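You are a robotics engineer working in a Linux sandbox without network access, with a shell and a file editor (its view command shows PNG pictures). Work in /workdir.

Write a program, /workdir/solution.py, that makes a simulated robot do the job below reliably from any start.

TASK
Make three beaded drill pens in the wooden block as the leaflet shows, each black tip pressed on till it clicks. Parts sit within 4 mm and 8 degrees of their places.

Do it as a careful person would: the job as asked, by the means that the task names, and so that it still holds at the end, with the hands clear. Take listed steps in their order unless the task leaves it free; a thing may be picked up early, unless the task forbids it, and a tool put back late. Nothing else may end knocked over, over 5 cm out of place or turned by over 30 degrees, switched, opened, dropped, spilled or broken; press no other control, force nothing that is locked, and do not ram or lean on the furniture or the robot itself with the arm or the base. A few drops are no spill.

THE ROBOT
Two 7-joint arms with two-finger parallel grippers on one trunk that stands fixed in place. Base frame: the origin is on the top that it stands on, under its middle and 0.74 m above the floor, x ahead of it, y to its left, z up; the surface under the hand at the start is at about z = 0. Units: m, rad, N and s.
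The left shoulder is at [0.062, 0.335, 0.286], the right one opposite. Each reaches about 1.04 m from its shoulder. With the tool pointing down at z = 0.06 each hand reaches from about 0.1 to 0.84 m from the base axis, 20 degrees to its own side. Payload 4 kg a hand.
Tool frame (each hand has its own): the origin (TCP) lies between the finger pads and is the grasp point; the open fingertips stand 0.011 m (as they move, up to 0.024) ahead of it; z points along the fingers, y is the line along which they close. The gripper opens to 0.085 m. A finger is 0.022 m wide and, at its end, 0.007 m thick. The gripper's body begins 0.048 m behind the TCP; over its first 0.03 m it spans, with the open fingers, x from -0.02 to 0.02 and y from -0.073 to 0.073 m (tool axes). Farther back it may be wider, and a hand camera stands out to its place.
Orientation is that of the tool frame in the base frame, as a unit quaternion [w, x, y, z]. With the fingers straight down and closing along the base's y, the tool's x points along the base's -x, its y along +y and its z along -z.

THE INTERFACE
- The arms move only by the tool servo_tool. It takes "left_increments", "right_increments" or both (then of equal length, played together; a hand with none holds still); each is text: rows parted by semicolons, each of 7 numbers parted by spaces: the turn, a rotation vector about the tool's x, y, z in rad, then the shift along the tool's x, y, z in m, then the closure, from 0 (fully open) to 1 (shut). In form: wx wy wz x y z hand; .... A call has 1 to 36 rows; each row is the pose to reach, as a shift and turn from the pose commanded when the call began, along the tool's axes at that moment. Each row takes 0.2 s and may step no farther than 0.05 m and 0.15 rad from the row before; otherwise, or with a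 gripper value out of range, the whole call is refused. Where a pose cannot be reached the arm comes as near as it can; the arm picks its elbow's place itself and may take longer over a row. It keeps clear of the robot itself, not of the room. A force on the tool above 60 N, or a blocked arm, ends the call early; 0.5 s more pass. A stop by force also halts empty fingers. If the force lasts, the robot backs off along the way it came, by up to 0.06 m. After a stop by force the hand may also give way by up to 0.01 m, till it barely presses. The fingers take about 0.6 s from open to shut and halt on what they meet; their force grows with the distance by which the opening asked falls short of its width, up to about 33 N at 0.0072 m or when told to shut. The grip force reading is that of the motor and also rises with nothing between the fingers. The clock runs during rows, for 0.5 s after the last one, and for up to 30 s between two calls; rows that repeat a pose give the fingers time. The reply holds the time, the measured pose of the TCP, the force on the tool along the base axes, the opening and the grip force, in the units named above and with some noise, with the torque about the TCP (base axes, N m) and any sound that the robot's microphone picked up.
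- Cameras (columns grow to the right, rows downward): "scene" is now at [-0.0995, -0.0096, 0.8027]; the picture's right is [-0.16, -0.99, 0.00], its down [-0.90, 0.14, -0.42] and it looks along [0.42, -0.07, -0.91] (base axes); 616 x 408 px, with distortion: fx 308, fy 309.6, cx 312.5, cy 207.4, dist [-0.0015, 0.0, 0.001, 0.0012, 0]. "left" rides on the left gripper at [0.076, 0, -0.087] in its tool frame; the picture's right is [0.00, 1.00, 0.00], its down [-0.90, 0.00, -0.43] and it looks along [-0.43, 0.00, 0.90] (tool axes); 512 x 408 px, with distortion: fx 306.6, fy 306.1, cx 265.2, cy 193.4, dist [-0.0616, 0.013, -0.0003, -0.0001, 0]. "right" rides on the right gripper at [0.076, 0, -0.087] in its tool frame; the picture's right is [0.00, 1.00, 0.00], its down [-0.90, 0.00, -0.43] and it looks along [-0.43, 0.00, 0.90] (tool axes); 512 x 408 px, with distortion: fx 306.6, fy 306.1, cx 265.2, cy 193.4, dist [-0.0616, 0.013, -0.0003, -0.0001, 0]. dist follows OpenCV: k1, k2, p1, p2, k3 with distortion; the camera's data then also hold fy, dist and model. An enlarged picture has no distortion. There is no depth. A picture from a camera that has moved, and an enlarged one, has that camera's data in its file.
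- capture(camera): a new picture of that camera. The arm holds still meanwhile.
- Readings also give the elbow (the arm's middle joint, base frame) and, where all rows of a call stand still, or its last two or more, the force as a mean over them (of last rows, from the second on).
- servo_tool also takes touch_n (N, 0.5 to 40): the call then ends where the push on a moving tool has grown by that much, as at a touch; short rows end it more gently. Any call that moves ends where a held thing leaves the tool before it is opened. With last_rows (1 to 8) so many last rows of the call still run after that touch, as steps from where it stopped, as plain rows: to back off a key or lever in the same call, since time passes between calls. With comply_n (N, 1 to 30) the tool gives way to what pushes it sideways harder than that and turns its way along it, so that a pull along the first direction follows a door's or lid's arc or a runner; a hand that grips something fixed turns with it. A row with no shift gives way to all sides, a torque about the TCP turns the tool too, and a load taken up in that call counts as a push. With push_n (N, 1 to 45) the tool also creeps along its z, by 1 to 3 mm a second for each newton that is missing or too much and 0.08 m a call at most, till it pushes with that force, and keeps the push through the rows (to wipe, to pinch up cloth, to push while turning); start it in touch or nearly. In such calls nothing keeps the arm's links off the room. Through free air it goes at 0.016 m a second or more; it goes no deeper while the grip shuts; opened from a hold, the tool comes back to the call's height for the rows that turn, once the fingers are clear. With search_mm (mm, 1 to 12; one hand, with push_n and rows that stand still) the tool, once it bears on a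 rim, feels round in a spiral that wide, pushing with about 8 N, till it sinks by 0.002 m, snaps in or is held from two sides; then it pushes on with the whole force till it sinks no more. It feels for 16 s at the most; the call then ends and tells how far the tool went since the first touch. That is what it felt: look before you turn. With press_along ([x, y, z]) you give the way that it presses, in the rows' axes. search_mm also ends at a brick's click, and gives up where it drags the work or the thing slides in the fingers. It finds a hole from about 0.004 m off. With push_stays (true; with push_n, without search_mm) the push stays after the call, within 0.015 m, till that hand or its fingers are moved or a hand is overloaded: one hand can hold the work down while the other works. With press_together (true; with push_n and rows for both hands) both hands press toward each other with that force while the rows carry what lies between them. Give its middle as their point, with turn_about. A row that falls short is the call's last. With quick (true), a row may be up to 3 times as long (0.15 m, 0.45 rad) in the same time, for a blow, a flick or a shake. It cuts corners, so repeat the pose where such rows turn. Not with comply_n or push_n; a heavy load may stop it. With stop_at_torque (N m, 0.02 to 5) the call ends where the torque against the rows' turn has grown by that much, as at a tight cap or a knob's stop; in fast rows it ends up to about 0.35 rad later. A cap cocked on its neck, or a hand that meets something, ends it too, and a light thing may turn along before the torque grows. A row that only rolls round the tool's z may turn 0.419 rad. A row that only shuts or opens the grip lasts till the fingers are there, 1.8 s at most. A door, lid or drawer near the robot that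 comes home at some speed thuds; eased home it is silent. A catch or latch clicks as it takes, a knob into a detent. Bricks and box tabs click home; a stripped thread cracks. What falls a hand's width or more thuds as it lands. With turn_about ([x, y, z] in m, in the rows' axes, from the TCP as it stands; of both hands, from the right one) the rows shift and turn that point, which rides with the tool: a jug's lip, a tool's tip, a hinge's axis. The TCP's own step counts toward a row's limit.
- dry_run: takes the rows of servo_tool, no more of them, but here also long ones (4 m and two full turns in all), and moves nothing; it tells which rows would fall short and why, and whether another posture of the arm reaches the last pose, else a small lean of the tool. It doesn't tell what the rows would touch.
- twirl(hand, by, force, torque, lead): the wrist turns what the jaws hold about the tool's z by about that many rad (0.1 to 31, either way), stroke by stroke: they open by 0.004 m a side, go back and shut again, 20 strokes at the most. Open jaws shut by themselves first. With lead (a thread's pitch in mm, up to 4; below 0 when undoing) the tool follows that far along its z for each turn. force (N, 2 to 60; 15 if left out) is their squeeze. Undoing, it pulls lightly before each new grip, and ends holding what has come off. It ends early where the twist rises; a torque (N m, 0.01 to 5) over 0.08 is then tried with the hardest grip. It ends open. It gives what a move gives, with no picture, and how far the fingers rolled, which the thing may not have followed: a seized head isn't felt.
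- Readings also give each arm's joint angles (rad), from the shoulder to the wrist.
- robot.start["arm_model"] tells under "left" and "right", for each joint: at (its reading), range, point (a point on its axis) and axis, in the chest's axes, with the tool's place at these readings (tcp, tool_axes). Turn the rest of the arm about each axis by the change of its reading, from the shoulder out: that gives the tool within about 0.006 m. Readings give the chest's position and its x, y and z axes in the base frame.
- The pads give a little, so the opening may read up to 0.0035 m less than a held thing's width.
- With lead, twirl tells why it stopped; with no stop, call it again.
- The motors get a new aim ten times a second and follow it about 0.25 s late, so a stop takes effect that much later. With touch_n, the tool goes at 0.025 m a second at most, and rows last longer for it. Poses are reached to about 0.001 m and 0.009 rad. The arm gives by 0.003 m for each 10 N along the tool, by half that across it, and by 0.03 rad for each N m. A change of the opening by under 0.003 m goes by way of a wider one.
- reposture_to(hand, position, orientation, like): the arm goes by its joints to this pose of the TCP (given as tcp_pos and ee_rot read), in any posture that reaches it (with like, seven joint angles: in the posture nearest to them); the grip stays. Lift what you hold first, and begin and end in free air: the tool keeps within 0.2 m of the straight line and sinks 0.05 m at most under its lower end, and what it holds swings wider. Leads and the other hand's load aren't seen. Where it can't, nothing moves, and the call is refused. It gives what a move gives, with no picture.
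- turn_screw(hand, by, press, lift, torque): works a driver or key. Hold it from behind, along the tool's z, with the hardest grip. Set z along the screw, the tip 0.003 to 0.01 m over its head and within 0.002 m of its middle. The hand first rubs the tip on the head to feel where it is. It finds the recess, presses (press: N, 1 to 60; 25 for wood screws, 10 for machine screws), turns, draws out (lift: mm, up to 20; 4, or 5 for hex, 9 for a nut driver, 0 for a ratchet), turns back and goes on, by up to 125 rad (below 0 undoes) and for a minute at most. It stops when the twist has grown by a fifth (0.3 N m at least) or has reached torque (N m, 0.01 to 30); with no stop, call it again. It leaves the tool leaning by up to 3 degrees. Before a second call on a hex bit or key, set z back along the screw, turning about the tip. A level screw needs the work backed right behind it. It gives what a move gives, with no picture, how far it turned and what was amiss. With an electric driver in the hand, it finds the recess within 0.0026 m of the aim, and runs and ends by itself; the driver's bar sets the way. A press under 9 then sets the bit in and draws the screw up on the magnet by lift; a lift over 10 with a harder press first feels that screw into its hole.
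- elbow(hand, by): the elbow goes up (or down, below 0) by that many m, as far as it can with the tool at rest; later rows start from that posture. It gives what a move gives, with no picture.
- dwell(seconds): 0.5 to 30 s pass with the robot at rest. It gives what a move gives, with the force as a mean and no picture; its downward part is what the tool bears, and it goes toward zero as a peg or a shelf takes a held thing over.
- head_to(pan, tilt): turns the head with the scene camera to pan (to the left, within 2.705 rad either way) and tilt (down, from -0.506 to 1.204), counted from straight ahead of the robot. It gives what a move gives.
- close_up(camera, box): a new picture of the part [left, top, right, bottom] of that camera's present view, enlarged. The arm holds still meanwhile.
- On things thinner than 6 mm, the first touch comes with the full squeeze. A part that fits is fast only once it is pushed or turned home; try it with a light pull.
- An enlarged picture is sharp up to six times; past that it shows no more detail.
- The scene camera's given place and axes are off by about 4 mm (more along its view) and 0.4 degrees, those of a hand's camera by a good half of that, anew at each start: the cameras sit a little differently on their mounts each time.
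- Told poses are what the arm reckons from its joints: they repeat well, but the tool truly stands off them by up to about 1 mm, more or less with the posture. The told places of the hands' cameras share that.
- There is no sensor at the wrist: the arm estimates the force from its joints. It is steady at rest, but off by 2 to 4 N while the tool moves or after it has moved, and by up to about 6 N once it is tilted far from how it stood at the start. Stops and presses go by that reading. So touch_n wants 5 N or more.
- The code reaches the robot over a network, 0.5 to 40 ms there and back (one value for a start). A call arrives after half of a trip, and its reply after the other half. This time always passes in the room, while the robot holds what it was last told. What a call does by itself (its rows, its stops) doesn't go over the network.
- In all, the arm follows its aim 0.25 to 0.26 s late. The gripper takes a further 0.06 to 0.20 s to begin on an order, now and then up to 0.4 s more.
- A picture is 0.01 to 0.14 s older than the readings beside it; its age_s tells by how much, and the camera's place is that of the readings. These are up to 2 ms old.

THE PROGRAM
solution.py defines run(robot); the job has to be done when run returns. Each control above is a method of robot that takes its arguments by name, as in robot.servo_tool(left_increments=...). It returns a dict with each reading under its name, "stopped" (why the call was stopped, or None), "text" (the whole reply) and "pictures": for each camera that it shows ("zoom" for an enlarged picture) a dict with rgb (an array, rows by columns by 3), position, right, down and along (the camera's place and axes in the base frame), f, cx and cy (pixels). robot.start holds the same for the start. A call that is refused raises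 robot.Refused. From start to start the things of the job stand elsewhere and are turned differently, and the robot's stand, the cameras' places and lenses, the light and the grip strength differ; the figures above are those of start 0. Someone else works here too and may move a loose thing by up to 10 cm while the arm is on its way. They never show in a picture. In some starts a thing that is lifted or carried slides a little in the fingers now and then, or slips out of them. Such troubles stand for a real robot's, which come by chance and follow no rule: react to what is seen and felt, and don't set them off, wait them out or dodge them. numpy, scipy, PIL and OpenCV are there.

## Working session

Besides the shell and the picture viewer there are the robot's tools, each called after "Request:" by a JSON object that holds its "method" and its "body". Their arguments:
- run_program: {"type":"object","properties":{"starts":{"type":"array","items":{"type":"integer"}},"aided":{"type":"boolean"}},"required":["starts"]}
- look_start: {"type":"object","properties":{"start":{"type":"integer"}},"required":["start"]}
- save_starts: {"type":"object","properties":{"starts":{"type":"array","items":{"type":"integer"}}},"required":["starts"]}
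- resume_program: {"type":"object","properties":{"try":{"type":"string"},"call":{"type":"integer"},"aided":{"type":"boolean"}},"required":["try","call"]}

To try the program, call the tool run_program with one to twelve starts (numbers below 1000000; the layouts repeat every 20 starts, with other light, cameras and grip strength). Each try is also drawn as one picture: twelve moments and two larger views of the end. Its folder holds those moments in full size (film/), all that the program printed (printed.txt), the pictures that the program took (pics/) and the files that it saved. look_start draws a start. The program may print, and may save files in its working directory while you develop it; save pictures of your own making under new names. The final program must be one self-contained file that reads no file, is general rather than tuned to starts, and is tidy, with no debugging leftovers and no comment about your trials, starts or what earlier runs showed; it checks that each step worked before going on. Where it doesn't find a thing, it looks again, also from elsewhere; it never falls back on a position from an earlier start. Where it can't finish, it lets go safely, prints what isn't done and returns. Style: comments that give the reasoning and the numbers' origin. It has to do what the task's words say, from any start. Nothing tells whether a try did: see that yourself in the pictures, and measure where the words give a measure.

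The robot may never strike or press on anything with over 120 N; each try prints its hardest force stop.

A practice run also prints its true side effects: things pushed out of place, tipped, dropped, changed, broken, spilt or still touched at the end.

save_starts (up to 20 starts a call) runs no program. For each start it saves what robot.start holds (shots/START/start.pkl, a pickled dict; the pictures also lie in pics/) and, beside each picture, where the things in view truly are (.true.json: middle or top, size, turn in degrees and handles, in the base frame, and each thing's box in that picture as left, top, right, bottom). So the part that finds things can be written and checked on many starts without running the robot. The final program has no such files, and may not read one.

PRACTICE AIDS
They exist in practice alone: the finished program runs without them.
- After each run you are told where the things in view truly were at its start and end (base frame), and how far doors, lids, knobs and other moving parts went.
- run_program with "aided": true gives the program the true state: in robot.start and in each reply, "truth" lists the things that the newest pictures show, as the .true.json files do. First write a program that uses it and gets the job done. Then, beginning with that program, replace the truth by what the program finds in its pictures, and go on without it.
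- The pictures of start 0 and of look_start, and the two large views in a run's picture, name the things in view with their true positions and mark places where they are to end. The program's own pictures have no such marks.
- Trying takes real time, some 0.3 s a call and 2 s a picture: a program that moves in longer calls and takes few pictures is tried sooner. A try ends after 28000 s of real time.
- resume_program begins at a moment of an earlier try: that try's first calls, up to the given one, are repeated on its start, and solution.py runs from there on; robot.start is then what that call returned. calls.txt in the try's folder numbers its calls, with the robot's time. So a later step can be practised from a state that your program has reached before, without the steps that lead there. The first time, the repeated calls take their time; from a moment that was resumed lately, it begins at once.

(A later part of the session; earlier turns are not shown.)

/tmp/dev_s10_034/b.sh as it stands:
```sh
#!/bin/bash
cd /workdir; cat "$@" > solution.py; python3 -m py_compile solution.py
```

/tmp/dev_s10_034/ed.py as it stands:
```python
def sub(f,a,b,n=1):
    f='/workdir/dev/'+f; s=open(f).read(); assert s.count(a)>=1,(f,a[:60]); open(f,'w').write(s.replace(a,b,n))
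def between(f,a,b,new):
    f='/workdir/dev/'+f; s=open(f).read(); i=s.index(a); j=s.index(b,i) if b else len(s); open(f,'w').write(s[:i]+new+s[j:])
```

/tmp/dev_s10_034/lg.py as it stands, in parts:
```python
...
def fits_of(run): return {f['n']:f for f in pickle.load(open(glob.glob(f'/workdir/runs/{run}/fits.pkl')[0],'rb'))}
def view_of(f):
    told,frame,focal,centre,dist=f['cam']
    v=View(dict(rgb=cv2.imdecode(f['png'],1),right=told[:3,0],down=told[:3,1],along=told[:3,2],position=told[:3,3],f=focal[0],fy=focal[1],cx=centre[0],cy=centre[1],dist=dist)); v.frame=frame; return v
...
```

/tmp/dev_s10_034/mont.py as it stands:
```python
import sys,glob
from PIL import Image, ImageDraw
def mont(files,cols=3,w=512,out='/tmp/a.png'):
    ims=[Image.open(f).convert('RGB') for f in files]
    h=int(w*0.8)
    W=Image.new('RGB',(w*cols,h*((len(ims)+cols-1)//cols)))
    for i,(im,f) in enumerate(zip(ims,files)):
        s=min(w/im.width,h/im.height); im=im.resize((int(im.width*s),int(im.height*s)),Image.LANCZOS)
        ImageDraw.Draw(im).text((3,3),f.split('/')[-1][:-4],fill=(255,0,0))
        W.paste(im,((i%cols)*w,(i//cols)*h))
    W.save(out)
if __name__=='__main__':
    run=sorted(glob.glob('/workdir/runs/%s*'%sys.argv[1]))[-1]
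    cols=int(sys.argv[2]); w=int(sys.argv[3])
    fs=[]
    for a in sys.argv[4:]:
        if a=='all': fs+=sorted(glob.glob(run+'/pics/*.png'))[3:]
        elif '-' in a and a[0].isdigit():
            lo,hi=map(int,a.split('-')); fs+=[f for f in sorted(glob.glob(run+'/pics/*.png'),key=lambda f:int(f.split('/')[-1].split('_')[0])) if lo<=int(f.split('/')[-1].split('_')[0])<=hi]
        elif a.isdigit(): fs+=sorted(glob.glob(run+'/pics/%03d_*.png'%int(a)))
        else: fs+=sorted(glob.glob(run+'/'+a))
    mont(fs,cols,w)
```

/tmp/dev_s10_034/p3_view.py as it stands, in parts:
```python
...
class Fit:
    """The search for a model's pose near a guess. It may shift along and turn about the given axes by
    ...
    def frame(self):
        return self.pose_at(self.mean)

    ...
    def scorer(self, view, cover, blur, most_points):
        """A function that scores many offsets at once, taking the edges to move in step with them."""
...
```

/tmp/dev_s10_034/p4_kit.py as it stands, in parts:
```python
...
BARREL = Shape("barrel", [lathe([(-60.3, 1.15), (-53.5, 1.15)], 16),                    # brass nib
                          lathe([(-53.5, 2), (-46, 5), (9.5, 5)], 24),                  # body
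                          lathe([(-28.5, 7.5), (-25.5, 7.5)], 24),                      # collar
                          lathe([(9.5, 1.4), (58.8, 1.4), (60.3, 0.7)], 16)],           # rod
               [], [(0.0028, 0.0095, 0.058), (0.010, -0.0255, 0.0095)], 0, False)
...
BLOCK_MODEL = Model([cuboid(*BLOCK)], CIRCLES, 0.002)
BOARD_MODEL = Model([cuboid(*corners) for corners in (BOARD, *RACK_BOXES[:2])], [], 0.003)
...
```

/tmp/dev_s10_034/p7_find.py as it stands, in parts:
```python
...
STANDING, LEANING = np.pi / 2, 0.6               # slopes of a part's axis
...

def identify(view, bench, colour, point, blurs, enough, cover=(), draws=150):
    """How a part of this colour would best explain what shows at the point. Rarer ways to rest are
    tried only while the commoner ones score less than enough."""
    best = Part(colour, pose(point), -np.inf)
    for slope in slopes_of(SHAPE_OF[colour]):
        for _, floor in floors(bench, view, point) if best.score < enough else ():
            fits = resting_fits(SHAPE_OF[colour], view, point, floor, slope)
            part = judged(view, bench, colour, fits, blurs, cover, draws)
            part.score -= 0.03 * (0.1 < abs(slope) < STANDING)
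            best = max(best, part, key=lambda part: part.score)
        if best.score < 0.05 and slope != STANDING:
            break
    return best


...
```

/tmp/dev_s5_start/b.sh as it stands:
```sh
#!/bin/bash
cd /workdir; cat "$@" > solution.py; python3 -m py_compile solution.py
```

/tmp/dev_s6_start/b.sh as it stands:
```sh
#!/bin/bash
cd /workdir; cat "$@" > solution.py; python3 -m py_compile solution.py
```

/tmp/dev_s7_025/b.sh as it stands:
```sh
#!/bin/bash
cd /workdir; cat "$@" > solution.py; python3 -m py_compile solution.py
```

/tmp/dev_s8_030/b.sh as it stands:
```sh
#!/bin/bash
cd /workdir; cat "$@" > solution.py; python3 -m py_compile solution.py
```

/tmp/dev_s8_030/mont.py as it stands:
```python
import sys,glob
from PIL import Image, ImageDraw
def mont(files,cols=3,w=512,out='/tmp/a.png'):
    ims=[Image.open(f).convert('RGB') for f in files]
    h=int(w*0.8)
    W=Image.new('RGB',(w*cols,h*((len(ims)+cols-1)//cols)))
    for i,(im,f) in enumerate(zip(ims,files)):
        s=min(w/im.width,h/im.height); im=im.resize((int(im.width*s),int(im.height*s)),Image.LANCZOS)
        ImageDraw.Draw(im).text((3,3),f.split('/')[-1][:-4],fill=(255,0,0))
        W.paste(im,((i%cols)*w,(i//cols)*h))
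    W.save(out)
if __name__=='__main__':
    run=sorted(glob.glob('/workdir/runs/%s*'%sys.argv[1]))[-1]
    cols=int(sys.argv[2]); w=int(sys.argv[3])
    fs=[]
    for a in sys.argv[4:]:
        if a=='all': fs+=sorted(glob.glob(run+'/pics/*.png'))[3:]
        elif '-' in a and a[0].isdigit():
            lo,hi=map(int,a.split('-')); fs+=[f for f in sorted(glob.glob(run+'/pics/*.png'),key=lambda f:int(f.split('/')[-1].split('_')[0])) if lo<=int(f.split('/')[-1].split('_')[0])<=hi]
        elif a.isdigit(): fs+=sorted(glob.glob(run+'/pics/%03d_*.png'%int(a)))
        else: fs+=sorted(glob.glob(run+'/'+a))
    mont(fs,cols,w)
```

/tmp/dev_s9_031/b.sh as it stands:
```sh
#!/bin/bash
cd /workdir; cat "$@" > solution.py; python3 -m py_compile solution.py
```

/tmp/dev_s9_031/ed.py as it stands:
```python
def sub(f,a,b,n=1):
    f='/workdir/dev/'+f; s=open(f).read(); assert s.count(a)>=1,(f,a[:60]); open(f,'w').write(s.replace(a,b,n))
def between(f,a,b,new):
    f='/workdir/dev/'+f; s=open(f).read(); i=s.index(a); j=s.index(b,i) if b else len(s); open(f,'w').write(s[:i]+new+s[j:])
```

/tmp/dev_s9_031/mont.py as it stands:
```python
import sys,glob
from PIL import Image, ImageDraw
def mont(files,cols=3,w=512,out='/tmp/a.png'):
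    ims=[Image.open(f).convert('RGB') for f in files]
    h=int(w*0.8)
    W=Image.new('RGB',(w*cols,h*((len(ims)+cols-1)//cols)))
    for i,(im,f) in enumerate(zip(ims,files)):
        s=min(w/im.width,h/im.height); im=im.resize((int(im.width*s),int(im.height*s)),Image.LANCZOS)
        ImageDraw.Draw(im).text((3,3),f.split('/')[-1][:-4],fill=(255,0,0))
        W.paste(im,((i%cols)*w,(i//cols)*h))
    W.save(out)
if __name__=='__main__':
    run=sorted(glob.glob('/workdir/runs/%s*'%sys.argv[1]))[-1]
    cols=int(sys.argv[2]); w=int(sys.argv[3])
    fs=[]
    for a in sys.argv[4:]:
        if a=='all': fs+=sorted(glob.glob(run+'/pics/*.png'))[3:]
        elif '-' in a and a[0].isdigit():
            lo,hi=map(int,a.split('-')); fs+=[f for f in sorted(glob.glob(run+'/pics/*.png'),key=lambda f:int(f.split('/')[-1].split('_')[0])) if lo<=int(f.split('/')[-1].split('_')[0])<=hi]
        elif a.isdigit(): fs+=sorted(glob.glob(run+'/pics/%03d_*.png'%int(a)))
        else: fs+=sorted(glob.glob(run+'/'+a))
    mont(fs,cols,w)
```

Request:
{"method": "run_program", "body": {"starts": [0,1,2,4,5,8]}}

```text
start 0: the program ran to its end; ended at 1641 s after 747 calls; force stops 0; side effects: none; picture: runs/037_start0/film.png
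truly, at the start (base frame, m): silver pen barrel middle [0.286, 0.275, 0.034], turned 90.0 degrees; lilac pen grip middle [0.086, 0.166, 0.017], turned -54.0 degrees; red bead middle [0.453, -0.026, 0.017], turned -158.0 degrees; orange bead middle [0.401, -0.334, 0.016], turned 102.0 degrees; yellow bead middle [0.188, 0.011, 0.008], turned -10.0 degrees; silver pen barrel middle [0.286, 0.215, 0.034], turned 90.0 degrees; lilac pen grip middle [0.404, 0.202, 0.026], turned 116.0 degrees; green bead middle [0.374, -0.118, 0.017], turned -35.0 degrees; teal bead middle [0.234, -0.224, 0.016], turned 14.0 degrees; blue bead middle [0.452, -0.1, 0.017], turned -24.0 degrees; silver pen barrel middle [0.286, 0.155, 0.034], turned 90.0 degrees; lilac pen grip middle [0.421, 0.355, 0.026], turned 168.0 degrees; purple bead middle [0.143, -0.265, 0.008], turned -125.0 degrees; pink bead middle [0.402, 0.042, 0.016], turned -179.0 degrees; white bead middle [0.424, 0.076, 0.017], turned 164.0 degrees; black placer tip middle [0.379, -0.253, 0.021], turned -96.0 degrees
truly, at the end (base frame, m): silver pen barrel middle [0.315, -0.005, 0.078], turned 37.0 degrees; lilac pen grip middle [0.086, 0.166, 0.017], turned -54.0 degrees; red bead middle [0.453, -0.026, 0.017], turned -158.0 degrees; orange bead middle [0.401, -0.334, 0.016], turned 102.0 degrees; yellow bead middle [0.188, 0.011, 0.008], turned -10.0 degrees; silver pen barrel middle [0.363, -0.052, 0.015], turned 3.0 degrees; lilac pen grip middle [0.404, 0.202, 0.026], turned 116.0 degrees; green bead middle [0.374, -0.118, 0.017], turned -35.0 degrees; teal bead middle [0.234, -0.224, 0.016], turned 14.0 degrees; blue bead middle [0.452, -0.1, 0.017], turned -24.0 degrees; silver pen barrel middle [0.315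, 0.06, 0.078], turned -13.0 degrees; lilac pen grip middle [0.421, 0.355, 0.026], turned 168.0 degrees; purple bead middle [0.143, -0.265, 0.008], turned -125.0 degrees; pink bead middle [0.402, 0.042, 0.016], turned -179.0 degrees; white bead middle [0.424, 0.076, 0.017], turned 164.0 degrees; black placer tip middle [0.379, -0.253, 0.021], turned -96.0 degrees
Pen 1, silver barrel: let fall on purpose.
Pen 2, silver barrel: let fall on purpose.
Pen 3, silver barrel: there is no room to take hold of the silver barrel.
Pen 3, silver barrel: there is no room to take hold of the silver barrel.
Pen 3, silver barrel: there is no room to take hold of the silver barrel.
Pen 3, silver barrel: there is no room to take hold of the silver barrel.
Pen 3, silver barrel: the silver barrel is out of reach.
Pen 3, silver barrel: there is no room to take hold of the silver barrel.
Pen 3, silver barrel: there is no room to take hold of the silver barrel.
Pen 3, silver barrel: there is no room to take hold of the silver barrel.
Pen 3, silver barrel: there is no room to take hold of the silver barrel.
Pen 3, silver barrel: there is no room to take hold of the silver barrel.
Not done: pen 1 from the left lacks its lilac grip, red bead, orange bead, yellow bead, black tip
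Not done: pen 2 from the left lacks its lilac grip, green bead, teal bead, blue bead, black tip
Not done: pen 3 from the left lacks its silver barrel, lilac grip, purple bead, pink bead, white bead, black tip

start 1: the program ran to its end; ended at 550 s after 278 calls; force stops 0; side effects: none; picture: runs/037_start1/film.png
truly, at the start (base frame, m): silver pen barrel middle [0.236, 0.225, 0.034], turned 90.0 degrees; lilac pen grip middle [0.324, 0.09, 0.026], turned 145.0 degrees; red bead middle [0.138, -0.203, 0.008], turned 95.0 degrees; orange bead middle [0.408, -0.122, 0.016], turned -56.0 degrees; yellow bead middle [0.348, -0.179, 0.017], turned -35.0 degrees; silver pen barrel middle [0.236, 0.165, 0.034], turned 90.0 degrees; lilac pen grip middle [0.396, 0.184, 0.026], turned -58.0 degrees; green bead middle [0.18, -0.013, 0.017], turned 8.0 degrees; teal bead middle [0.355, -0.005, 0.016], turned 23.0 degrees; blue bead middle [0.383, -0.339, 0.017], turned -7.0 degrees; silver pen barrel middle [0.236, 0.105, 0.034], turned 90.0 degrees; lilac pen grip middle [0.371, 0.363, 0.017], turned 164.0 degrees; purple bead middle [0.414, -0.216, 0.017], turned 63.0 degrees; pink bead middle [0.135, -0.245, 0.007], turned -2.0 degrees; white bead middle [0.183, -0.314, 0.017], turned 98.0 degrees; black placer tip middle [0.387, -0.374, 0.021], turned -70.0 degrees
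truly, at the end (base frame, m): silver pen barrel middle [0.265, -0.12, 0.078], turned -54.0 degrees; lilac pen grip middle [0.324, 0.09, 0.026], turned 145.0 degrees; red bead middle [0.138, -0.203, 0.008], turned 95.0 degrees; orange bead middle [0.408, -0.122, 0.016], turned -56.0 degrees; yellow bead middle [0.348, -0.179, 0.017], turned -35.0 degrees; silver pen barrel middle [0.265, 0.01, 0.078], turned 27.0 degrees; lilac pen grip middle [0.396, 0.184, 0.026], turned -58.0 degrees; green bead middle [0.18, -0.013, 0.017], turned 8.0 degrees; teal bead middle [0.355, -0.005, 0.016], turned 23.0 degrees; blue bead middle [0.383, -0.339, 0.017], turned -7.0 degrees; silver pen barrel middle [0.265, -0.055, 0.078], turned 3.0 degrees; lilac pen grip middle [0.371, 0.363, 0.017], turned 164.0 degrees; purple bead middle [0.414, -0.216, 0.017], turned 63.0 degrees; pink bead middle [0.135, -0.245, 0.007], turned -2.0 degrees; white bead middle [0.183, -0.314, 0.017], turned 98.0 degrees; black placer tip middle [0.387, -0.374, 0.021], turned -70.0 degrees
Pen 1, silver barrel: let fall on purpose.
Pen 2, silver barrel: let fall on purpose.
Pen 2, silver barrel: there is no room to take hold of the silver barrel.
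Not done: pen 1 from the left lacks its lilac grip, red bead, orange bead, yellow bead, black tip
Not done: pen 2 from the left lacks its lilac grip, green bead, teal bead, blue bead, black tip
Not done: pen 3 from the left lacks its lilac grip, purple bead, pink bead, white bead, black tip

start 2: the program ran to its end; ended at 460 s after 319 calls; force stops 0; side effects: none; picture: runs/037_start2/film.png
truly, at the start (base frame, m): silver pen barrel middle [0.236, 0.425, 0.034], turned 90.0 degrees; lilac pen grip middle [0.387, 0.416, 0.026], turned -130.0 degrees; red bead middle [0.383, 0.078, 0.017], turned -165.0 degrees; orange bead middle [0.33, 0.043, 0.016], turned -107.0 degrees; yellow bead middle [0.227, -0.105, 0.017], turned -46.0 degrees; silver pen barrel middle [0.236, 0.365, 0.034], turned 90.0 degrees; lilac pen grip middle [0.368, 0.296, 0.026], turned -59.0 degrees; green bead middle [0.402, 0.027, 0.017], turned 16.0 degrees; teal bead middle [0.409, -0.215, 0.016], turned 97.0 degrees; blue bead middle [0.14, -0.118, 0.008], turned -138.0 degrees; silver pen barrel middle [0.236, 0.305, 0.034], turned 90.0 degrees; lilac pen grip middle [0.328, 0.403, 0.026], turned -90.0 degrees; purple bead middle [0.371, 0.191, 0.017], turned 50.0 degrees; pink bead middle [0.127, 0.271, 0.007], turned 111.0 degrees; white bead middle [0.15, 0.057, 0.008], turned 45.0 degrees; black placer tip middle [0.175, -0.27, 0.012], turned -36.0 degrees
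truly, at the end (base frame, m): silver pen barrel middle [0.265, 0.08, 0.078], turned 61.0 degrees; lilac pen grip middle [0.387, 0.416, 0.026], turned -130.0 degrees; red bead middle [0.444, 0.028, 0.008], turned -106.0 degrees; orange bead middle [0.33, 0.043, 0.016], turned -107.0 degrees; yellow bead middle [0.227, -0.105, 0.017], turned -46.0 degrees; silver pen barrel middle [0.265, 0.145, 0.078], turned -158.0 degrees; lilac pen grip middle [0.368, 0.296, 0.026], turned -59.0 degrees; green bead middle [0.402, 0.027, 0.017], turned 15.0 degrees; teal bead middle [0.409, -0.215, 0.016], turned 97.0 degrees; blue bead middle [0.14, -0.118, 0.008], turned -138.0 degrees; silver pen barrel middle [0.265, 0.21, 0.078], turned -173.0 degrees; lilac pen grip middle [0.328, 0.403, 0.026], turned -90.0 degrees; purple bead middle [0.371, 0.191, 0.017], turned 50.0 degrees; pink bead middle [0.127, 0.271, 0.007], turned 111.0 degrees; white bead middle [0.15, 0.057, 0.008], turned 45.0 degrees; black placer tip middle [0.175, -0.27, 0.012], turned -36.0 degrees
Pen 1, silver barrel: let fall on purpose.
Pen 2, silver barrel: let fall on purpose.
Not done: pen 1 from the left lacks its lilac grip, red bead, orange bead, yellow bead, black tip
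Not done: pen 2 from the left lacks its lilac grip, green bead, teal bead, blue bead, black tip
Not done: pen 3 from the left lacks its lilac grip, purple bead, pink bead, white bead, black tip

start 4: the program ran to its end; ended at 451 s after 320 calls; force stops 0; side effects: none; picture: runs/037_start4/film.png
truly, at the start (base frame, m): silver pen barrel middle [0.286, 0.375, 0.034], turned 90.0 degrees; lilac pen grip middle [0.164, 0.249, 0.017], turned -175.0 degrees; red bead middle [0.386, -0.241, 0.017], turned -155.0 degrees; orange bead middle [0.47, 0.244, 0.016], turned -74.0 degrees; yellow bead middle [0.293, -0.244, 0.017], turned 155.0 degrees; silver pen barrel middle [0.286, 0.315, 0.034], turned 90.0 degrees; lilac pen grip middle [0.474, 0.287, 0.026], turned -52.0 degrees; green bead middle [0.448, -0.318, 0.008], turned -150.0 degrees; teal bead middle [0.354, -0.319, 0.007], turned -140.0 degrees; blue bead middle [0.461, -0.026, 0.017], turned -16.0 degrees; silver pen barrel middle [0.286, 0.255, 0.034], turned 90.0 degrees; lilac pen grip middle [0.407, 0.414, 0.026], turned -132.0 degrees; purple bead middle [0.192, -0.137, 0.008], turned 90.0 degrees; pink bead middle [0.459, -0.16, 0.016], turned 96.0 degrees; white bead middle [0.41, 0.064, 0.017], turned 96.0 degrees; black placer tip middle [0.347, -0.136, 0.021], turned -139.0 degrees
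truly, at the end (base frame, m): silver pen barrel middle [0.315, 0.03, 0.078], turned 38.0 degrees; lilac pen grip middle [0.164, 0.249, 0.017], turned -175.0 degrees; red bead middle [0.386, -0.241, 0.017], turned -155.0 degrees; orange bead middle [0.47, 0.244, 0.016], turned -74.0 degrees; yellow bead middle [0.293, -0.244, 0.017], turned 155.0 degrees; silver pen barrel middle [0.315, 0.095, 0.078], turned 77.0 degrees; lilac pen grip middle [0.474, 0.287, 0.026], turned -52.0 degrees; green bead middle [0.448, -0.318, 0.008], turned -150.0 degrees; teal bead middle [0.354, -0.319, 0.007], turned -140.0 degrees; blue bead middle [0.461, -0.026, 0.017], turned -16.0 degrees; silver pen barrel middle [0.315, 0.16, 0.078], turned 36.0 degrees; lilac pen grip middle [0.407, 0.414, 0.026], turned -132.0 degrees; purple bead middle [0.192, -0.137, 0.008], turned 90.0 degrees; pink bead middle [0.459, -0.16, 0.016], turned 96.0 degrees; white bead middle [0.41, 0.064, 0.017], turned 96.0 degrees; black placer tip middle [0.347, -0.136, 0.021], turned -139.0 degrees
Pen 1, silver barrel: let fall on purpose.
Pen 2, silver barrel: let fall on purpose.
Not done: pen 1 from the left lacks its lilac grip, red bead, orange bead, yellow bead, black tip
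Not done: pen 2 from the left lacks its lilac grip, green bead, teal bead, blue bead, black tip
Not done: pen 3 from the left lacks its lilac grip, purple bead, pink bead, white bead, black tip

start 5: the program ran to its end; ended at 1336 s after 660 calls; force stops 0; side effects: none; picture: runs/037_start5/film.png
truly, at the start (base frame, m): silver pen barrel middle [0.286, 0.275, 0.034], turned 90.0 degrees; lilac pen grip middle [0.383, 0.331, 0.026], turned 179.0 degrees; red bead middle [0.227, -0.34, 0.017], turned 167.0 degrees; orange bead middle [0.305, -0.288, 0.016], turned -171.0 degrees; yellow bead middle [0.361, -0.282, 0.017], turned 101.0 degrees; silver pen barrel middle [0.286, 0.215, 0.034], turned 90.0 degrees; lilac pen grip middle [0.384, 0.148, 0.026], turned 90.0 degrees; green bead middle [0.206, -0.028, 0.008], turned -139.0 degrees; teal bead middle [0.207, -0.234, 0.009], turned -133.0 degrees; blue bead middle [0.213, -0.42, 0.008], turned -12.0 degrees; silver pen barrel middle [0.286, 0.155, 0.034], turned 90.0 degrees; lilac pen grip middle [0.452, 0.198, 0.026], turned 118.0 degrees; purple bead middle [0.442, 0.046, 0.017], turned -168.0 degrees; pink bead middle [0.44, -0.146, 0.016], turned 138.0 degrees; white bead middle [0.471, -0.216, 0.017], turned 160.0 degrees; black placer tip middle [0.154, 0.023, 0.012], turned 143.0 degrees
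truly, at the end (base frame, m): silver pen barrel middle [0.315, -0.005, 0.078], turned 6.0 degrees; lilac pen grip middle [0.383, 0.331, 0.026], turned 179.0 degrees; red bead middle [0.227, -0.34, 0.017], turned 167.0 degrees; orange bead middle [0.305, -0.288, 0.016], turned -171.0 degrees; yellow bead middle [0.361, -0.282, 0.017], turned 101.0 degrees; silver pen barrel middle [0.315, 0.06, 0.078], turned 54.0 degrees; lilac pen grip middle [0.384, 0.148, 0.026], turned 90.0 degrees; green bead middle [0.206, -0.028, 0.008], turned -139.0 degrees; teal bead middle [0.207, -0.234, 0.009], turned -133.0 degrees; blue bead middle [0.213, -0.42, 0.008], turned -12.0 degrees; silver pen barrel middle [0.301, 0.179, 0.015], turned 7.0 degrees; lilac pen grip middle [0.452, 0.198, 0.026], turned 118.0 degrees; purple bead middle [0.442, 0.046, 0.017], turned -168.0 degrees; pink bead middle [0.44, -0.146, 0.016], turned 138.0 degrees; white bead middle [0.471, -0.216, 0.017], turned 160.0 degrees; black placer tip middle [0.154, 0.023, 0.012], turned 143.0 degrees
Pen 1, silver barrel: let fall on purpose.
Pen 2, silver barrel: let fall on purpose.
Pen 2, silver barrel: the silver barrel is out of reach.
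Pen 3, silver barrel: there is no room to take hold of the silver barrel.
Pen 3, silver barrel: there is no room to take hold of the silver barrel.
Pen 3, silver barrel: the silver barrel is out of reach.
Pen 3, silver barrel: there is no room to take hold of the silver barrel.
Pen 3, silver barrel: there is no room to take hold of the silver barrel.
Pen 3, silver barrel: the fingers shut on 0 mm, not on the part.
Pen 3, silver barrel: there is no room to take hold of the silver barrel.
Pen 3, silver barrel: the silver barrel is out of reach.
Pen 3, silver barrel: there is no room to take hold of the silver barrel.
Pen 3, silver barrel: there is no room to take hold of the silver barrel.
Not done: pen 1 from the left lacks its lilac grip, red bead, orange bead, yellow bead, black tip
Not done: pen 2 from the left lacks its lilac grip, green bead, teal bead, blue bead, black tip
Not done: pen 3 from the left lacks its silver barrel, lilac grip, purple bead, pink bead, white bead, black tip

start 8: the program ran to its end; ended at 364 s after 230 calls; force stops 0; side effects: none; picture: runs/037_start8/film.png
truly, at the start (base frame, m): silver pen barrel middle [0.286, 0.275, 0.034], turned 90.0 degrees; lilac pen grip middle [0.222, 0.377, 0.026], turned -143.0 degrees; red bead middle [0.47, -0.125, 0.017], turned -43.0 degrees; orange bead middle [0.218, -0.254, 0.016], turned 8.0 degrees; yellow bead middle [0.406, -0.065, 0.017], turned -10.0 degrees; silver pen barrel middle [0.286, 0.215, 0.034], turned 90.0 degrees; lilac pen grip middle [0.233, 0.339, 0.026], turned 23.0 degrees; green bead middle [0.465, -0.323, 0.017], turned 80.0 degrees; teal bead middle [0.439, -0.211, 0.016], turned 65.0 degrees; blue bead middle [0.335, -0.158, 0.017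], turned 132.0 degrees; silver pen barrel middle [0.286, 0.155, 0.034], turned 90.0 degrees; lilac pen grip middle [0.495, 0.11, 0.008], turned 102.0 degrees; purple bead middle [0.364, -0.311, 0.017], turned 14.0 degrees; pink bead middle [0.15, -0.227, 0.007], turned 54.0 degrees; white bead middle [0.404, -0.005, 0.017], turned 2.0 degrees; black placer tip middle [0.216, -0.086, 0.021], turned 129.0 degrees
truly, at the end (base frame, m): silver pen barrel middle [0.315, -0.07, 0.078], turned 6.0 degrees; lilac pen grip middle [0.222, 0.377, 0.026], turned -143.0 degrees; red bead middle [0.47, -0.125, 0.017], turned -43.0 degrees; orange bead middle [0.218, -0.254, 0.016], turned 8.0 degrees; yellow bead middle [0.406, -0.067, 0.017], turned -12.0 degrees; silver pen barrel middle [0.315, -0.005, 0.078], turned -131.0 degrees; lilac pen grip middle [0.233, 0.339, 0.026], turned 23.0 degrees; green bead middle [0.465, -0.323, 0.017], turned 80.0 degrees; teal bead middle [0.439, -0.211, 0.016], turned 65.0 degrees; blue bead middle [0.335, -0.158, 0.017], turned 132.0 degrees; silver pen barrel middle [0.315, 0.06, 0.078], turned 177.0 degrees; lilac pen grip middle [0.495, 0.11, 0.008], turned 102.0 degrees; purple bead middle [0.364, -0.311, 0.017], turned 14.0 degrees; pink bead middle [0.15, -0.227, 0.007], turned 54.0 degrees; white bead middle [0.404, -0.005, 0.017], turned 2.0 degrees; black placer tip middle [0.119, -0.041, 0.012], turned -17.0 degrees
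Pen 1, silver barrel: let fall on purpose.
Pen 2, silver barrel: let fall on purpose.
Not done: pen 1 from the left lacks its lilac grip, red bead, orange bead, yellow bead, black tip
Not done: pen 2 from the left lacks its lilac grip, green bead, teal bead, blue bead, black tip
Not done: pen 3 from the left lacks its lilac grip, purple bead, pink bead, white bead, black tip
```

```bash
cd /workdir; dev/b.sh dev/p[0-8]*.py; for s in 0 5; do echo "== $s"; grep -v "fit#\|joint_route\|look_at" runs/037_start$s/trace.txt | awk '/pen 1 silver/{f=1} f' | sed 's/notice.*\(sil[^ ]*\).*/notice \1/' | cut -c1-130 | head -30; done
```

```text
== 0
 354.8 add ===== pen 1 silver True (call 225) [103s cpu]
 354.8 plan_for sil[297, 282, 15]L:0.28 -> right cost 3.7 tilt 3 w3 LAY [9s cpu]
 372.1 notice sil[312,423,25]L:0.25
 372.1 inspect False sil[297, 282, 15]L:0.28 slope -3 [8s cpu]
 385.6 notice sil[209,346,21]L:0.11
 385.6 plan_for sil[542, 171, 7]L:0.27 -> None [11s cpu]
 423.5 inspect True sil[542, 157, 6]L:1.00 slope -4 
 423.5 plan_for sil[542, 157, 6]L:1.00 -> None [7s cpu]
 423.5 plan_for sil[542, 157, 6]L:1.00 -> None [8s cpu]
 423.5 cramped_plan sil[542, 157, 6]L:1.00 -> None [8s cpu]
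 423.5 !! TROUBLE in reach_for - there is no room to take hold of the silver barrel (call 253)
 448.3 notice sil[338,-402,26]L:0.15
 448.3 plan_for sil[210, -337, 15]L:0.28 -> left cost 4.1 tilt 3 w3 LAY [8s cpu]
 486.9 notice sil[209,-340,16]L:0.19
 486.9 inspect False sil[210, -337, 15]L:0.28 slope -2 [11s cpu]
 486.9 plan_for sil[208, -374, 6]L:0.31 -> None [8s cpu]
 509.2 inspect True sil[257, -309, 15]L:1.00 slope -4 [3s cpu]
 509.2 plan_for sil[257, -309, 15]L:1.00 -> left cost 7.5 tilt 34 w10  
 517.5 notice sil[365,-399,15]L:0.06
 517.5 inspect False sil[257, -309, 15]L:1.00 slope -4 [4s cpu]
 526.7 notice sil[207,12,25]L:0.14
 564.6 inspect True sil[545, 145, 6]L:1.00 slope -3 
 564.6 plan_for sil[545, 145, 6]L:1.00 -> None [7s cpu]
 576.5 notice lil[422,356,26]:0.75 lil[405,203,26]:0.73 lil[86,167,17]:0.68 bla[379,-253,21]:0.62 bla[457,-151,21]:0.61 bla[401,-3
 576.5 inspect False sil[545, 145, 6]L:1.00 slope -3 [2s cpu]
 583.8 notice sil[212,-350,6]L:0.13
 621.7 inspect True sil[543, 157, 10]L:1.00 slope 6 
 621.7 plan_for sil[543, 157, 10]L:1.00 -> None [7s cpu]
 633.0 inspect True sil[542, 153, 6]L:1.00 slope -5 
 633.0 plan_for sil[542, 153, 6]L:1.00 -> None [6s cpu]
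== 5
 345.1 add ===== pen 1 silver True (call 217) [203s cpu]
 345.1 plan_for sil[301, 179, 15]L:0.48 -> None [6s cpu]
 357.8 inspect True sil[300, 178, 15]L:1.00 slope -4 
 357.8 plan_for sil[300, 178, 15]L:1.00 -> None [8s cpu]
 357.8 plan_for sil[300, 178, 15]L:1.00 -> None [7s cpu]
 357.8 cramped_plan sil[300, 178, 15]L:1.00 -> None [7s cpu]
 357.8 !! TROUBLE in reach_for - there is no room to take hold of the silver barrel (call 223)
 381.0 notice sil[209,-302,20]L:0.14
 381.0 plan_for sil[300, 179, 16]L:0.36 -> None [6s cpu]
 419.5 inspect True sil[299, 177, 15]L:1.00 slope -4 
 419.5 plan_for sil[299, 177, 15]L:1.00 -> None [5s cpu]
 419.5 plan_for sil[299, 177, 15]L:1.00 -> None [4s cpu]
 419.5 cramped_plan sil[299, 177, 15]L:1.00 -> None [4s cpu]
 419.5 !! TROUBLE in reach_for - there is no room to take hold of the silver barrel (call 247)
 437.2 notice sil[210,333,17]L:0.14
 437.2 plan_for sil[562, -43, 6]L:0.30 -> None [7s cpu]
 474.4 notice lil[383,332,26]:0.74 lil[384,148,26]:0.70 lil[452,199,26]:0.62 bla[430,-373,21]:0.58 bla[154,22,12]:0.55 bla[218,-26
 474.4 inspect False sil[562, -43, 6]L:0.30 slope -5 [3s cpu]
 481.0 notice sil[210,334,16]L:0.13
 481.0 plan_for sil[-112, -297, 33]L:0.28 -> None [15s cpu]
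 481.0 !! TROUBLE in reach_for - the silver barrel is out of reach (call 287)
 481.0 notice sil[33,-30,6]L:0.14
 481.0 plan_for sil[209, -337, 19]L:0.30 -> left cost 3.6 tilt 16 w3  
 550.6 notice sil[231,-402,26]L:0.16
 550.6 inspect False sil[209, -337, 19]L:0.30 slope 4 [9s cpu]
 565.0 notice sil[211,-361,15]L:0.14
 602.0 inspect True sil[299, 177, 15]L:1.00 slope -4 
 602.0 plan_for sil[299, 177, 15]L:1.00 -> None [4s cpu]
 609.9 inspect True sil[299, 177, 15]L:1.00 slope -4 
 609.9 plan_for sil[299, 177, 15]L:1.00 -> None [4s cpu]
```

```bash
cd /workdir && cat > /tmp/v8.py <<'E'
import re,glob
for r in sorted(glob.glob('/workdir/runs/037_start*')):
    best=0; out=[]
    for l in open(r+'/trace.txt'):
        m=re.search(r'fit#(\d+) inspect barrel.*score ([\d.]+)',l)
        if m and float(m[2])>best: best=float(m[2]); n=m[1]
        m=re.search(r'inspect (True|False) sil(\[.*?\])',l)
        if m:
            if m[1]=='True' and ' 34]' not in m[2]: out.append('%s#%s %.2f'%(m[2].replace(' ',''),n,best))
            best=0
    print(r[-6:],' '.join(out))
    print('   plans',' '.join(m[1].replace(' ','') for m in re.finditer(r'plan_for sil(\[[^\]]*\]L:0\.\d\d)',open(r+'/trace.txt').read()) if ' 34]' not in m[1] and '0.50' not in m[1]))
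E
python /tmp/v8.py
```

```text
start0 [374,178,15]#9 0.58 [368,161,15]#12 0.66 [367,161,16]#14 0.57 [366,159,22]#17 0.57 [542,157,6]#37 0.50 [257,-309,15]#48 0.50 [545,145,6]#63 0.41 [543,157,10]#74 0.50 [542,153,6]#76 0.49 [542,167,6]#83 0.49 [542,161,7]#88 0.51 [216,337,15]#96 0.54 [199,285,18]#103 0.59 [212,317,15]#115 0.39 [193,258,10]#127 0.67 [542,169,6]#135 0.50 [542,155,6]#138 0.51 [543,170,6]#150 0.50 [542,151,9]#153 0.49 [543,171,6]#161 0.53 [542,156,6]#165 0.51 [543,170,6]#173 0.50 [542,153,6]#176 0.50 [542,166,6]#185 0.52 [542,152,7]#190 0.50 [540,168,6]#208 0.39 [540,166,7]#211 0.41
   plans [371,157,15]L:0.47 [297,282,15]L:0.28 [542,171,7]L:0.27 [210,-337,15]L:0.28 [208,-374,6]L:0.31 [215,342,16]L:0.32 [-114,-330,7]L:0.28 [264,287,22]L:0.29
start1 [179,-254,17]#12 0.48 [236,166,33]#19 0.55 [350,-53,15]#32 0.65 [351,-57,15]#33 0.65 [354,-58,15]#35 0.62 [242,36,55]#46 0.64 [350,-58,15]#52 0.48
   plans [157,-313,29]L:0.52 [237,227,33]L:0.60 [350,-57,15]L:0.39 [326,-54,59]L:0.37 [158,-307,27]L:0.45 [241,36,56]L:0.38 [352,-57,15]L:0.30
start2 [237,305,33]#5 0.66 [358,256,15]#9 0.70 [272,304,33]#11 0.61 [237,365,33]#15 0.70 [348,123,15]#22 0.53 [237,425,33]#28 0.66 [238,306,33]#30 0.64
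   plans [237,305,33]L:0.57 [358,256,16]L:0.43 [237,366,33]L:0.58 [349,125,15]L:0.54 [237,426,33]L:0.65
start4 [372,262,15]#9 0.65 [391,157,29]#22 0.73 [387,156,18]#24 0.68 [391,157,29]#27 0.70 [389,159,16]#30 0.68 [389,159,18]#33 0.68
   plans [372,263,15]L:0.46 [397,163,17]L:0.39
start5 [286,155,33]#5 0.59 [423,-1,15]#20 0.57 [423,-2,15]#23 0.48 [423,-4,15]#26 0.51 [423,-4,15]#29 0.53 [300,178,15]#37 0.75 [299,177,15]#42 0.73 [299,177,15]#62 0.73 [299,177,15]#65 0.71 [553,234,7]#73 0.61 [554,223,12]#77 0.58 [254,-409,11]#88 0.39 [285,-413,15]#91 0.59 [333,-402,15]#100 0.64 [388,-416,21]#109 0.55 [554,238,13]#119 0.58 [554,226,11]#123 0.59 [295,-408,7]#133 0.58 [554,236,14]#151 0.60 [554,224,13]#156 0.60 [554,246,13]#164 0.54 [554,223,9]#167 0.58
   plans [287,155,33]L:0.53 [310,190,19]L:0.37 [287,216,33]L:0.49 [310,190,19]L:0.37 [-122,-307,6]L:0.37 [300,179,15]L:0.46 [393,-2,58]L:0.34 [301,179,15]L:0.48 [300,179,16]L:0.36 [562,-43,6]L:0.30 [-112,-297,33]L:0.28 [209,-337,19]L:0.30 [204,-328,30]L:0.29 [-114,-331,6]L:0.27
start8 [375,106,15]#9 0.52 [380,-31,15]#19 0.69
   plans [372,107,16]L:0.43 [378,-30,16]L:0.43
```

```bash
cd /workdir && cat > /tmp/v9.py <<'E'
exec(open('/workdir/dev/lg.py').read())
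T={0:([9,12,14,17],[37,48,63,74,76,88,96,103,115,127,161,208]),1:([32,33,35,52],[12,46,19]),2:([9,22],[]),4:([9,22,24,30],[]),5:([20,23,26,29,37,42],[73,77,88,91,100,109,119,133,154]),8:([9,19],[])}
for s,(t,f) in T.items():
    F=fits_of('037_start%d'%s)
    for tag,ns in (('true',t),('false?',f)):
        out=[]
        for n in ns:
            if n not in F: continue
            x=F[n]; v=view_of(x); v.is_close=True; fr=x['frame']
            cover=[(BOARD_MODEL,x['bench']),(BLOCK_MODEL,x['bench'])]
            sc=Fit(BARREL.model,fr,[0,0,0.012,0,0,0],fr[:3,:3]).scorer(v,cover,0.0007,1000)(np.outer([0,1,-1],np.eye(6)[2]))
            out.append('#%d %.2f/%.2f'%(n,x['score'],sc[0]-sc[1:].max()))
        print(s,tag,' '.join(out))
E
OMP_NUM_THREADS=1 timeout 200 python /tmp/v9.py; python dev/mont.py 037_start1 2 600 'f012*' 'f046*' 'f052*' 'f033*'
```

```text
0 true #9 0.58/0.05 #12 0.66/0.13 #14 0.57/0.11 #17 0.57/0.09
0 false? #37 0.50/0.02 #48 0.50/0.00 #63 0.41/0.01 #74 0.50/0.02 #76 0.49/0.02 #88 0.51/0.02 #96 0.54/0.33 #103 0.59/0.06 #115 0.39/0.12 #127 0.67/0.04 #161 0.53/0.00 #208 0.39/0.08
1 true #32 0.65/-0.00 #33 0.65/0.21 #35 0.62/0.13 #52 0.48/0.11
1 false? #12 0.48/0.08 #46 0.64/0.20 #19 0.55/0.12
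2 true #9 0.70/0.21 #22 0.53/0.14
2 false? 
4 true #9 0.65/0.21 #22 0.73/0.25 #24 0.68/0.18 #30 0.68/0.20
4 false? 
5 true #20 0.57/0.14 #23 0.48/0.12 #26 0.51/0.09 #29 0.53/0.10 #37 0.75/0.13 #42 0.73/0.20
5 false? #73 0.61/0.02 #77 0.58/0.00 #88 0.39/0.03 #91 0.59/0.01 #100 0.64/0.04 #109 0.55/0.11 #119 0.58/0.02 #133 0.58/0.08 #154 0.55/-0.02
8 true #9 0.52/0.17 #19 0.69/0.19
8 false? 
```

View /tmp/a.png

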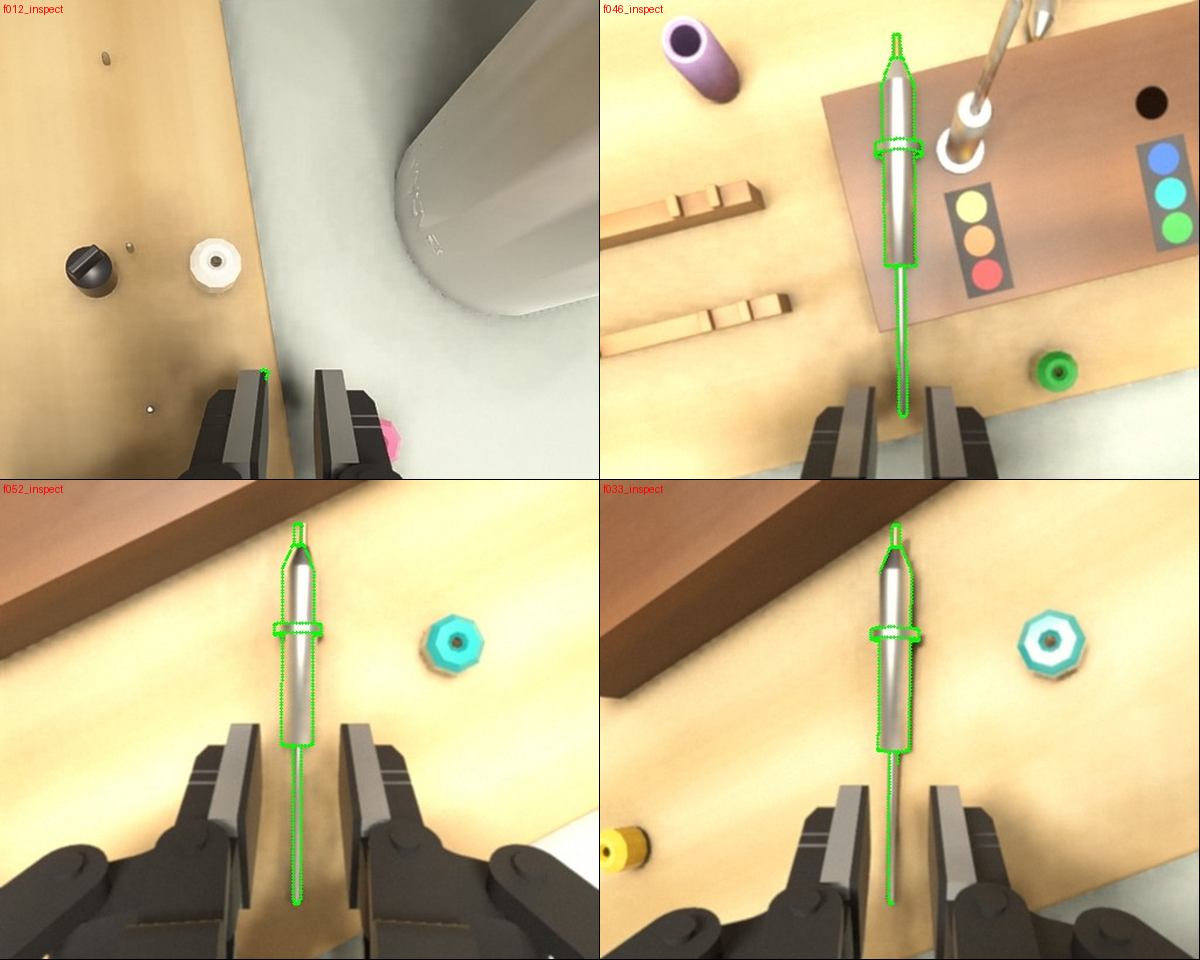

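```bash
cd /workdir && cat > /tmp/e5.py <<'E'
exec(open('/workdir/dev/ed.py').read())
sub('p7_find.py','''def identify(view, bench, colour, point,''','''def lengthwise_contrast(view, frame, cover):
    """How much worse a barrel's outline matches when it is moved 12 mm along itself. A true one loses 0.1
    to 0.25 with its collar and its ends; any straight edge or seam matches as well as before."""
    score = Fit(BARREL.model, frame, [0, 0, 0.012, 0, 0, 0], frame[:3, :3]).scorer(view, cover, 0.0007, 1000)
    there, *moved = score(np.outer([0, 1, -1], np.ones(6)))
    return there - max(moved)


def identify(view, bench, colour, point,''')
sub('p7_find.py','''            part.score -= 0.03 * (0.1 < abs(slope) < STANDING)
''','''            part.score -= 0.03 * (0.1 < abs(slope) < STANDING)
            if part.shape is BARREL:
                part.score -= 4 * max(0.08 - lengthwise_contrast(view, part.frame, cover), 0)
''')
E
python /tmp/e5.py; cat dev/sv.py | head -30; grep -n "TROUBLE" runs/037_start{2,4,8}/trace.txt | cut -c1-120; ls runs/037_start8/pics | head -70 | tr '\n' ' '
```

```text
# replay the first survey of earlier runs: python dev/sv.py DEVDIR part nparts
import sys,glob,pickle,json,time,os
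for f in sorted(glob.glob(sys.argv[1]+'/p[0-8]*.py')): exec(open(f).read())
from PIL import Image
def pic(path):
    d=json.load(open(path[:-4]+'.json')); d['rgb']=np.array(Image.open(path).convert('RGB')); return d
class Fake:
    Refused=KeyError
    def __init__(s,d,n):
        s.start=dict(pickle.load(open(f'/workdir/shots/{n%20}/start.pkl','rb')),pictures={c:pic(d+'/pics/000_%s.png'%c) for c in ('scene','left','right')})
        P=sorted(glob.glob(d+'/pics/*.png'),key=lambda p:int(os.path.basename(p).split('_')[0]))[3:]
        s.P=P[next(i for i,p in enumerate(P) if 'scene' in p):]; s.first=int(os.path.basename(s.P[0]).split('_')[0])
    def capture(s,camera): return dict(pictures={camera:pic(s.P.pop(0))})
    def close_up(s,camera,box): return dict(pictures={'zoom':pic(s.P.pop(0))})
runs=[d for d in sorted(glob.glob('/workdir/runs/03[01]_*')+glob.glob('/workdir/runs/025_*')) if os.path.exists(d+'/moves.pkl') and os.path.getsize(d+'/fits.pkl')>1e6]
if len(sys.argv)>4: runs=[d for d in sorted(glob.glob('/workdir/runs/'+sys.argv[4]))]
for d in runs[int(sys.argv[2])::int(sys.argv[3])]:
    n=int(d.split('start')[-1]); F=pickle.load(open(d+'/fits.pkl','rb')); r=Fake(d,n); arms=Arms(r); sc=Scout(arms)
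    g=lambda who:[f for f in F if f['who']==who][0]['frame']
    arms.bench=Bench(g('find_block'),g('find_block'),g('find_leaflet'))
    if hasattr(sc,'balance'):
        for c in sc.eyes.lenses: sc.balance(c)
    B=g('measure_bench'); arms.bench=Bench(B,B,B@np.linalg.inv(g('find_block'))@g('find_leaflet'))
    arms.reply=dict(arms.reply,**[m for m in pickle.load(open(d+'/moves.pkl','rb')) if m['n']<r.first][-1]); arms.rest_both=lambda:None
    del F
    t=time.time()
    try: sc.survey(calibrate=True)
    except Exception as e: print(d,'ERR',repr(e)); continue
    T=[(t_['name'].split()[0],np.array(t_['centre'])) for c in ('scene','left','right') for t_ in json.load(open(f'/workdir/shots/{n%20}/pics/000_{c}.true.json'))['things'] if t_['name'].split()[0] in SHAPE_OF]
    true=lambda p:any(c==p.colour and np.linalg.norm((p.position-x)[:2])<0.015 for c,x in T)
runs/037_start2/trace.txt:18:  78.3 !! TROUBLE in put_on_pen - let fall on purpose (call 55)
runs/037_start2/trace.txt:66: 274.7 !! TROUBLE in put_on_pen - let fall on purpose (call 193)
runs/037_start4/trace.txt:20:  82.0 !! TROUBLE in put_on_pen - let fall on purpose (call 59)
runs/037_start4/trace.txt:57: 235.9 !! TROUBLE in put_on_pen - let fall on purpose (call 168)
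runs/037_start8/trace.txt:17:  91.3 !! TROUBLE in put_on_pen - let fall on purpose (call 51)
runs/037_start8/trace.txt:46: 220.3 !! TROUBLE in put_on_pen - let fall on purpose (call 132)
000_left.json 000_left.png 000_right.json 000_right.png 000_scene.json 000_scene.png 007_zoom.json 007_zoom.png 008_zoom.json 008_zoom.png 009_zoom.json 009_zoom.png 010_zoom.json 010_zoom.png 017_right.json 017_right.png 021_scene.json 021_scene.png 022_zoom.json 022_zoom.png 023_zoom.json 023_zoom.png 024_zoom.json 024_zoom.png 025_zoom.json 025_zoom.png 026_zoom.json 026_zoom.png 027_zoom.json 027_zoom.png 028_zoom.json 028_zoom.png 029_zoom.json 029_zoom.png 030_zoom.json 030_zoom.png 042_zoom.json 042_zoom.png 068_scene.json 068_scene.png 069_zoom.json 069_zoom.png 070_zoom.json 070_zoom.png 071_zoom.json 071_zoom.png 072_zoom.json 072_zoom.png 073_zoom.json 073_zoom.png 074_zoom.json 074_zoom.png 075_zoom.json 075_zoom.png 076_zoom.json 076_zoom.png 077_zoom.json 077_zoom.png 088_zoom.json 088_zoom.png 115_zoom.json 115_zoom.png 116_left.json 116_left.png 126_zoom.json 126_zoom.png 135_zoom.json 135_zoom.png 159_scene.json 159_scene.png 
```

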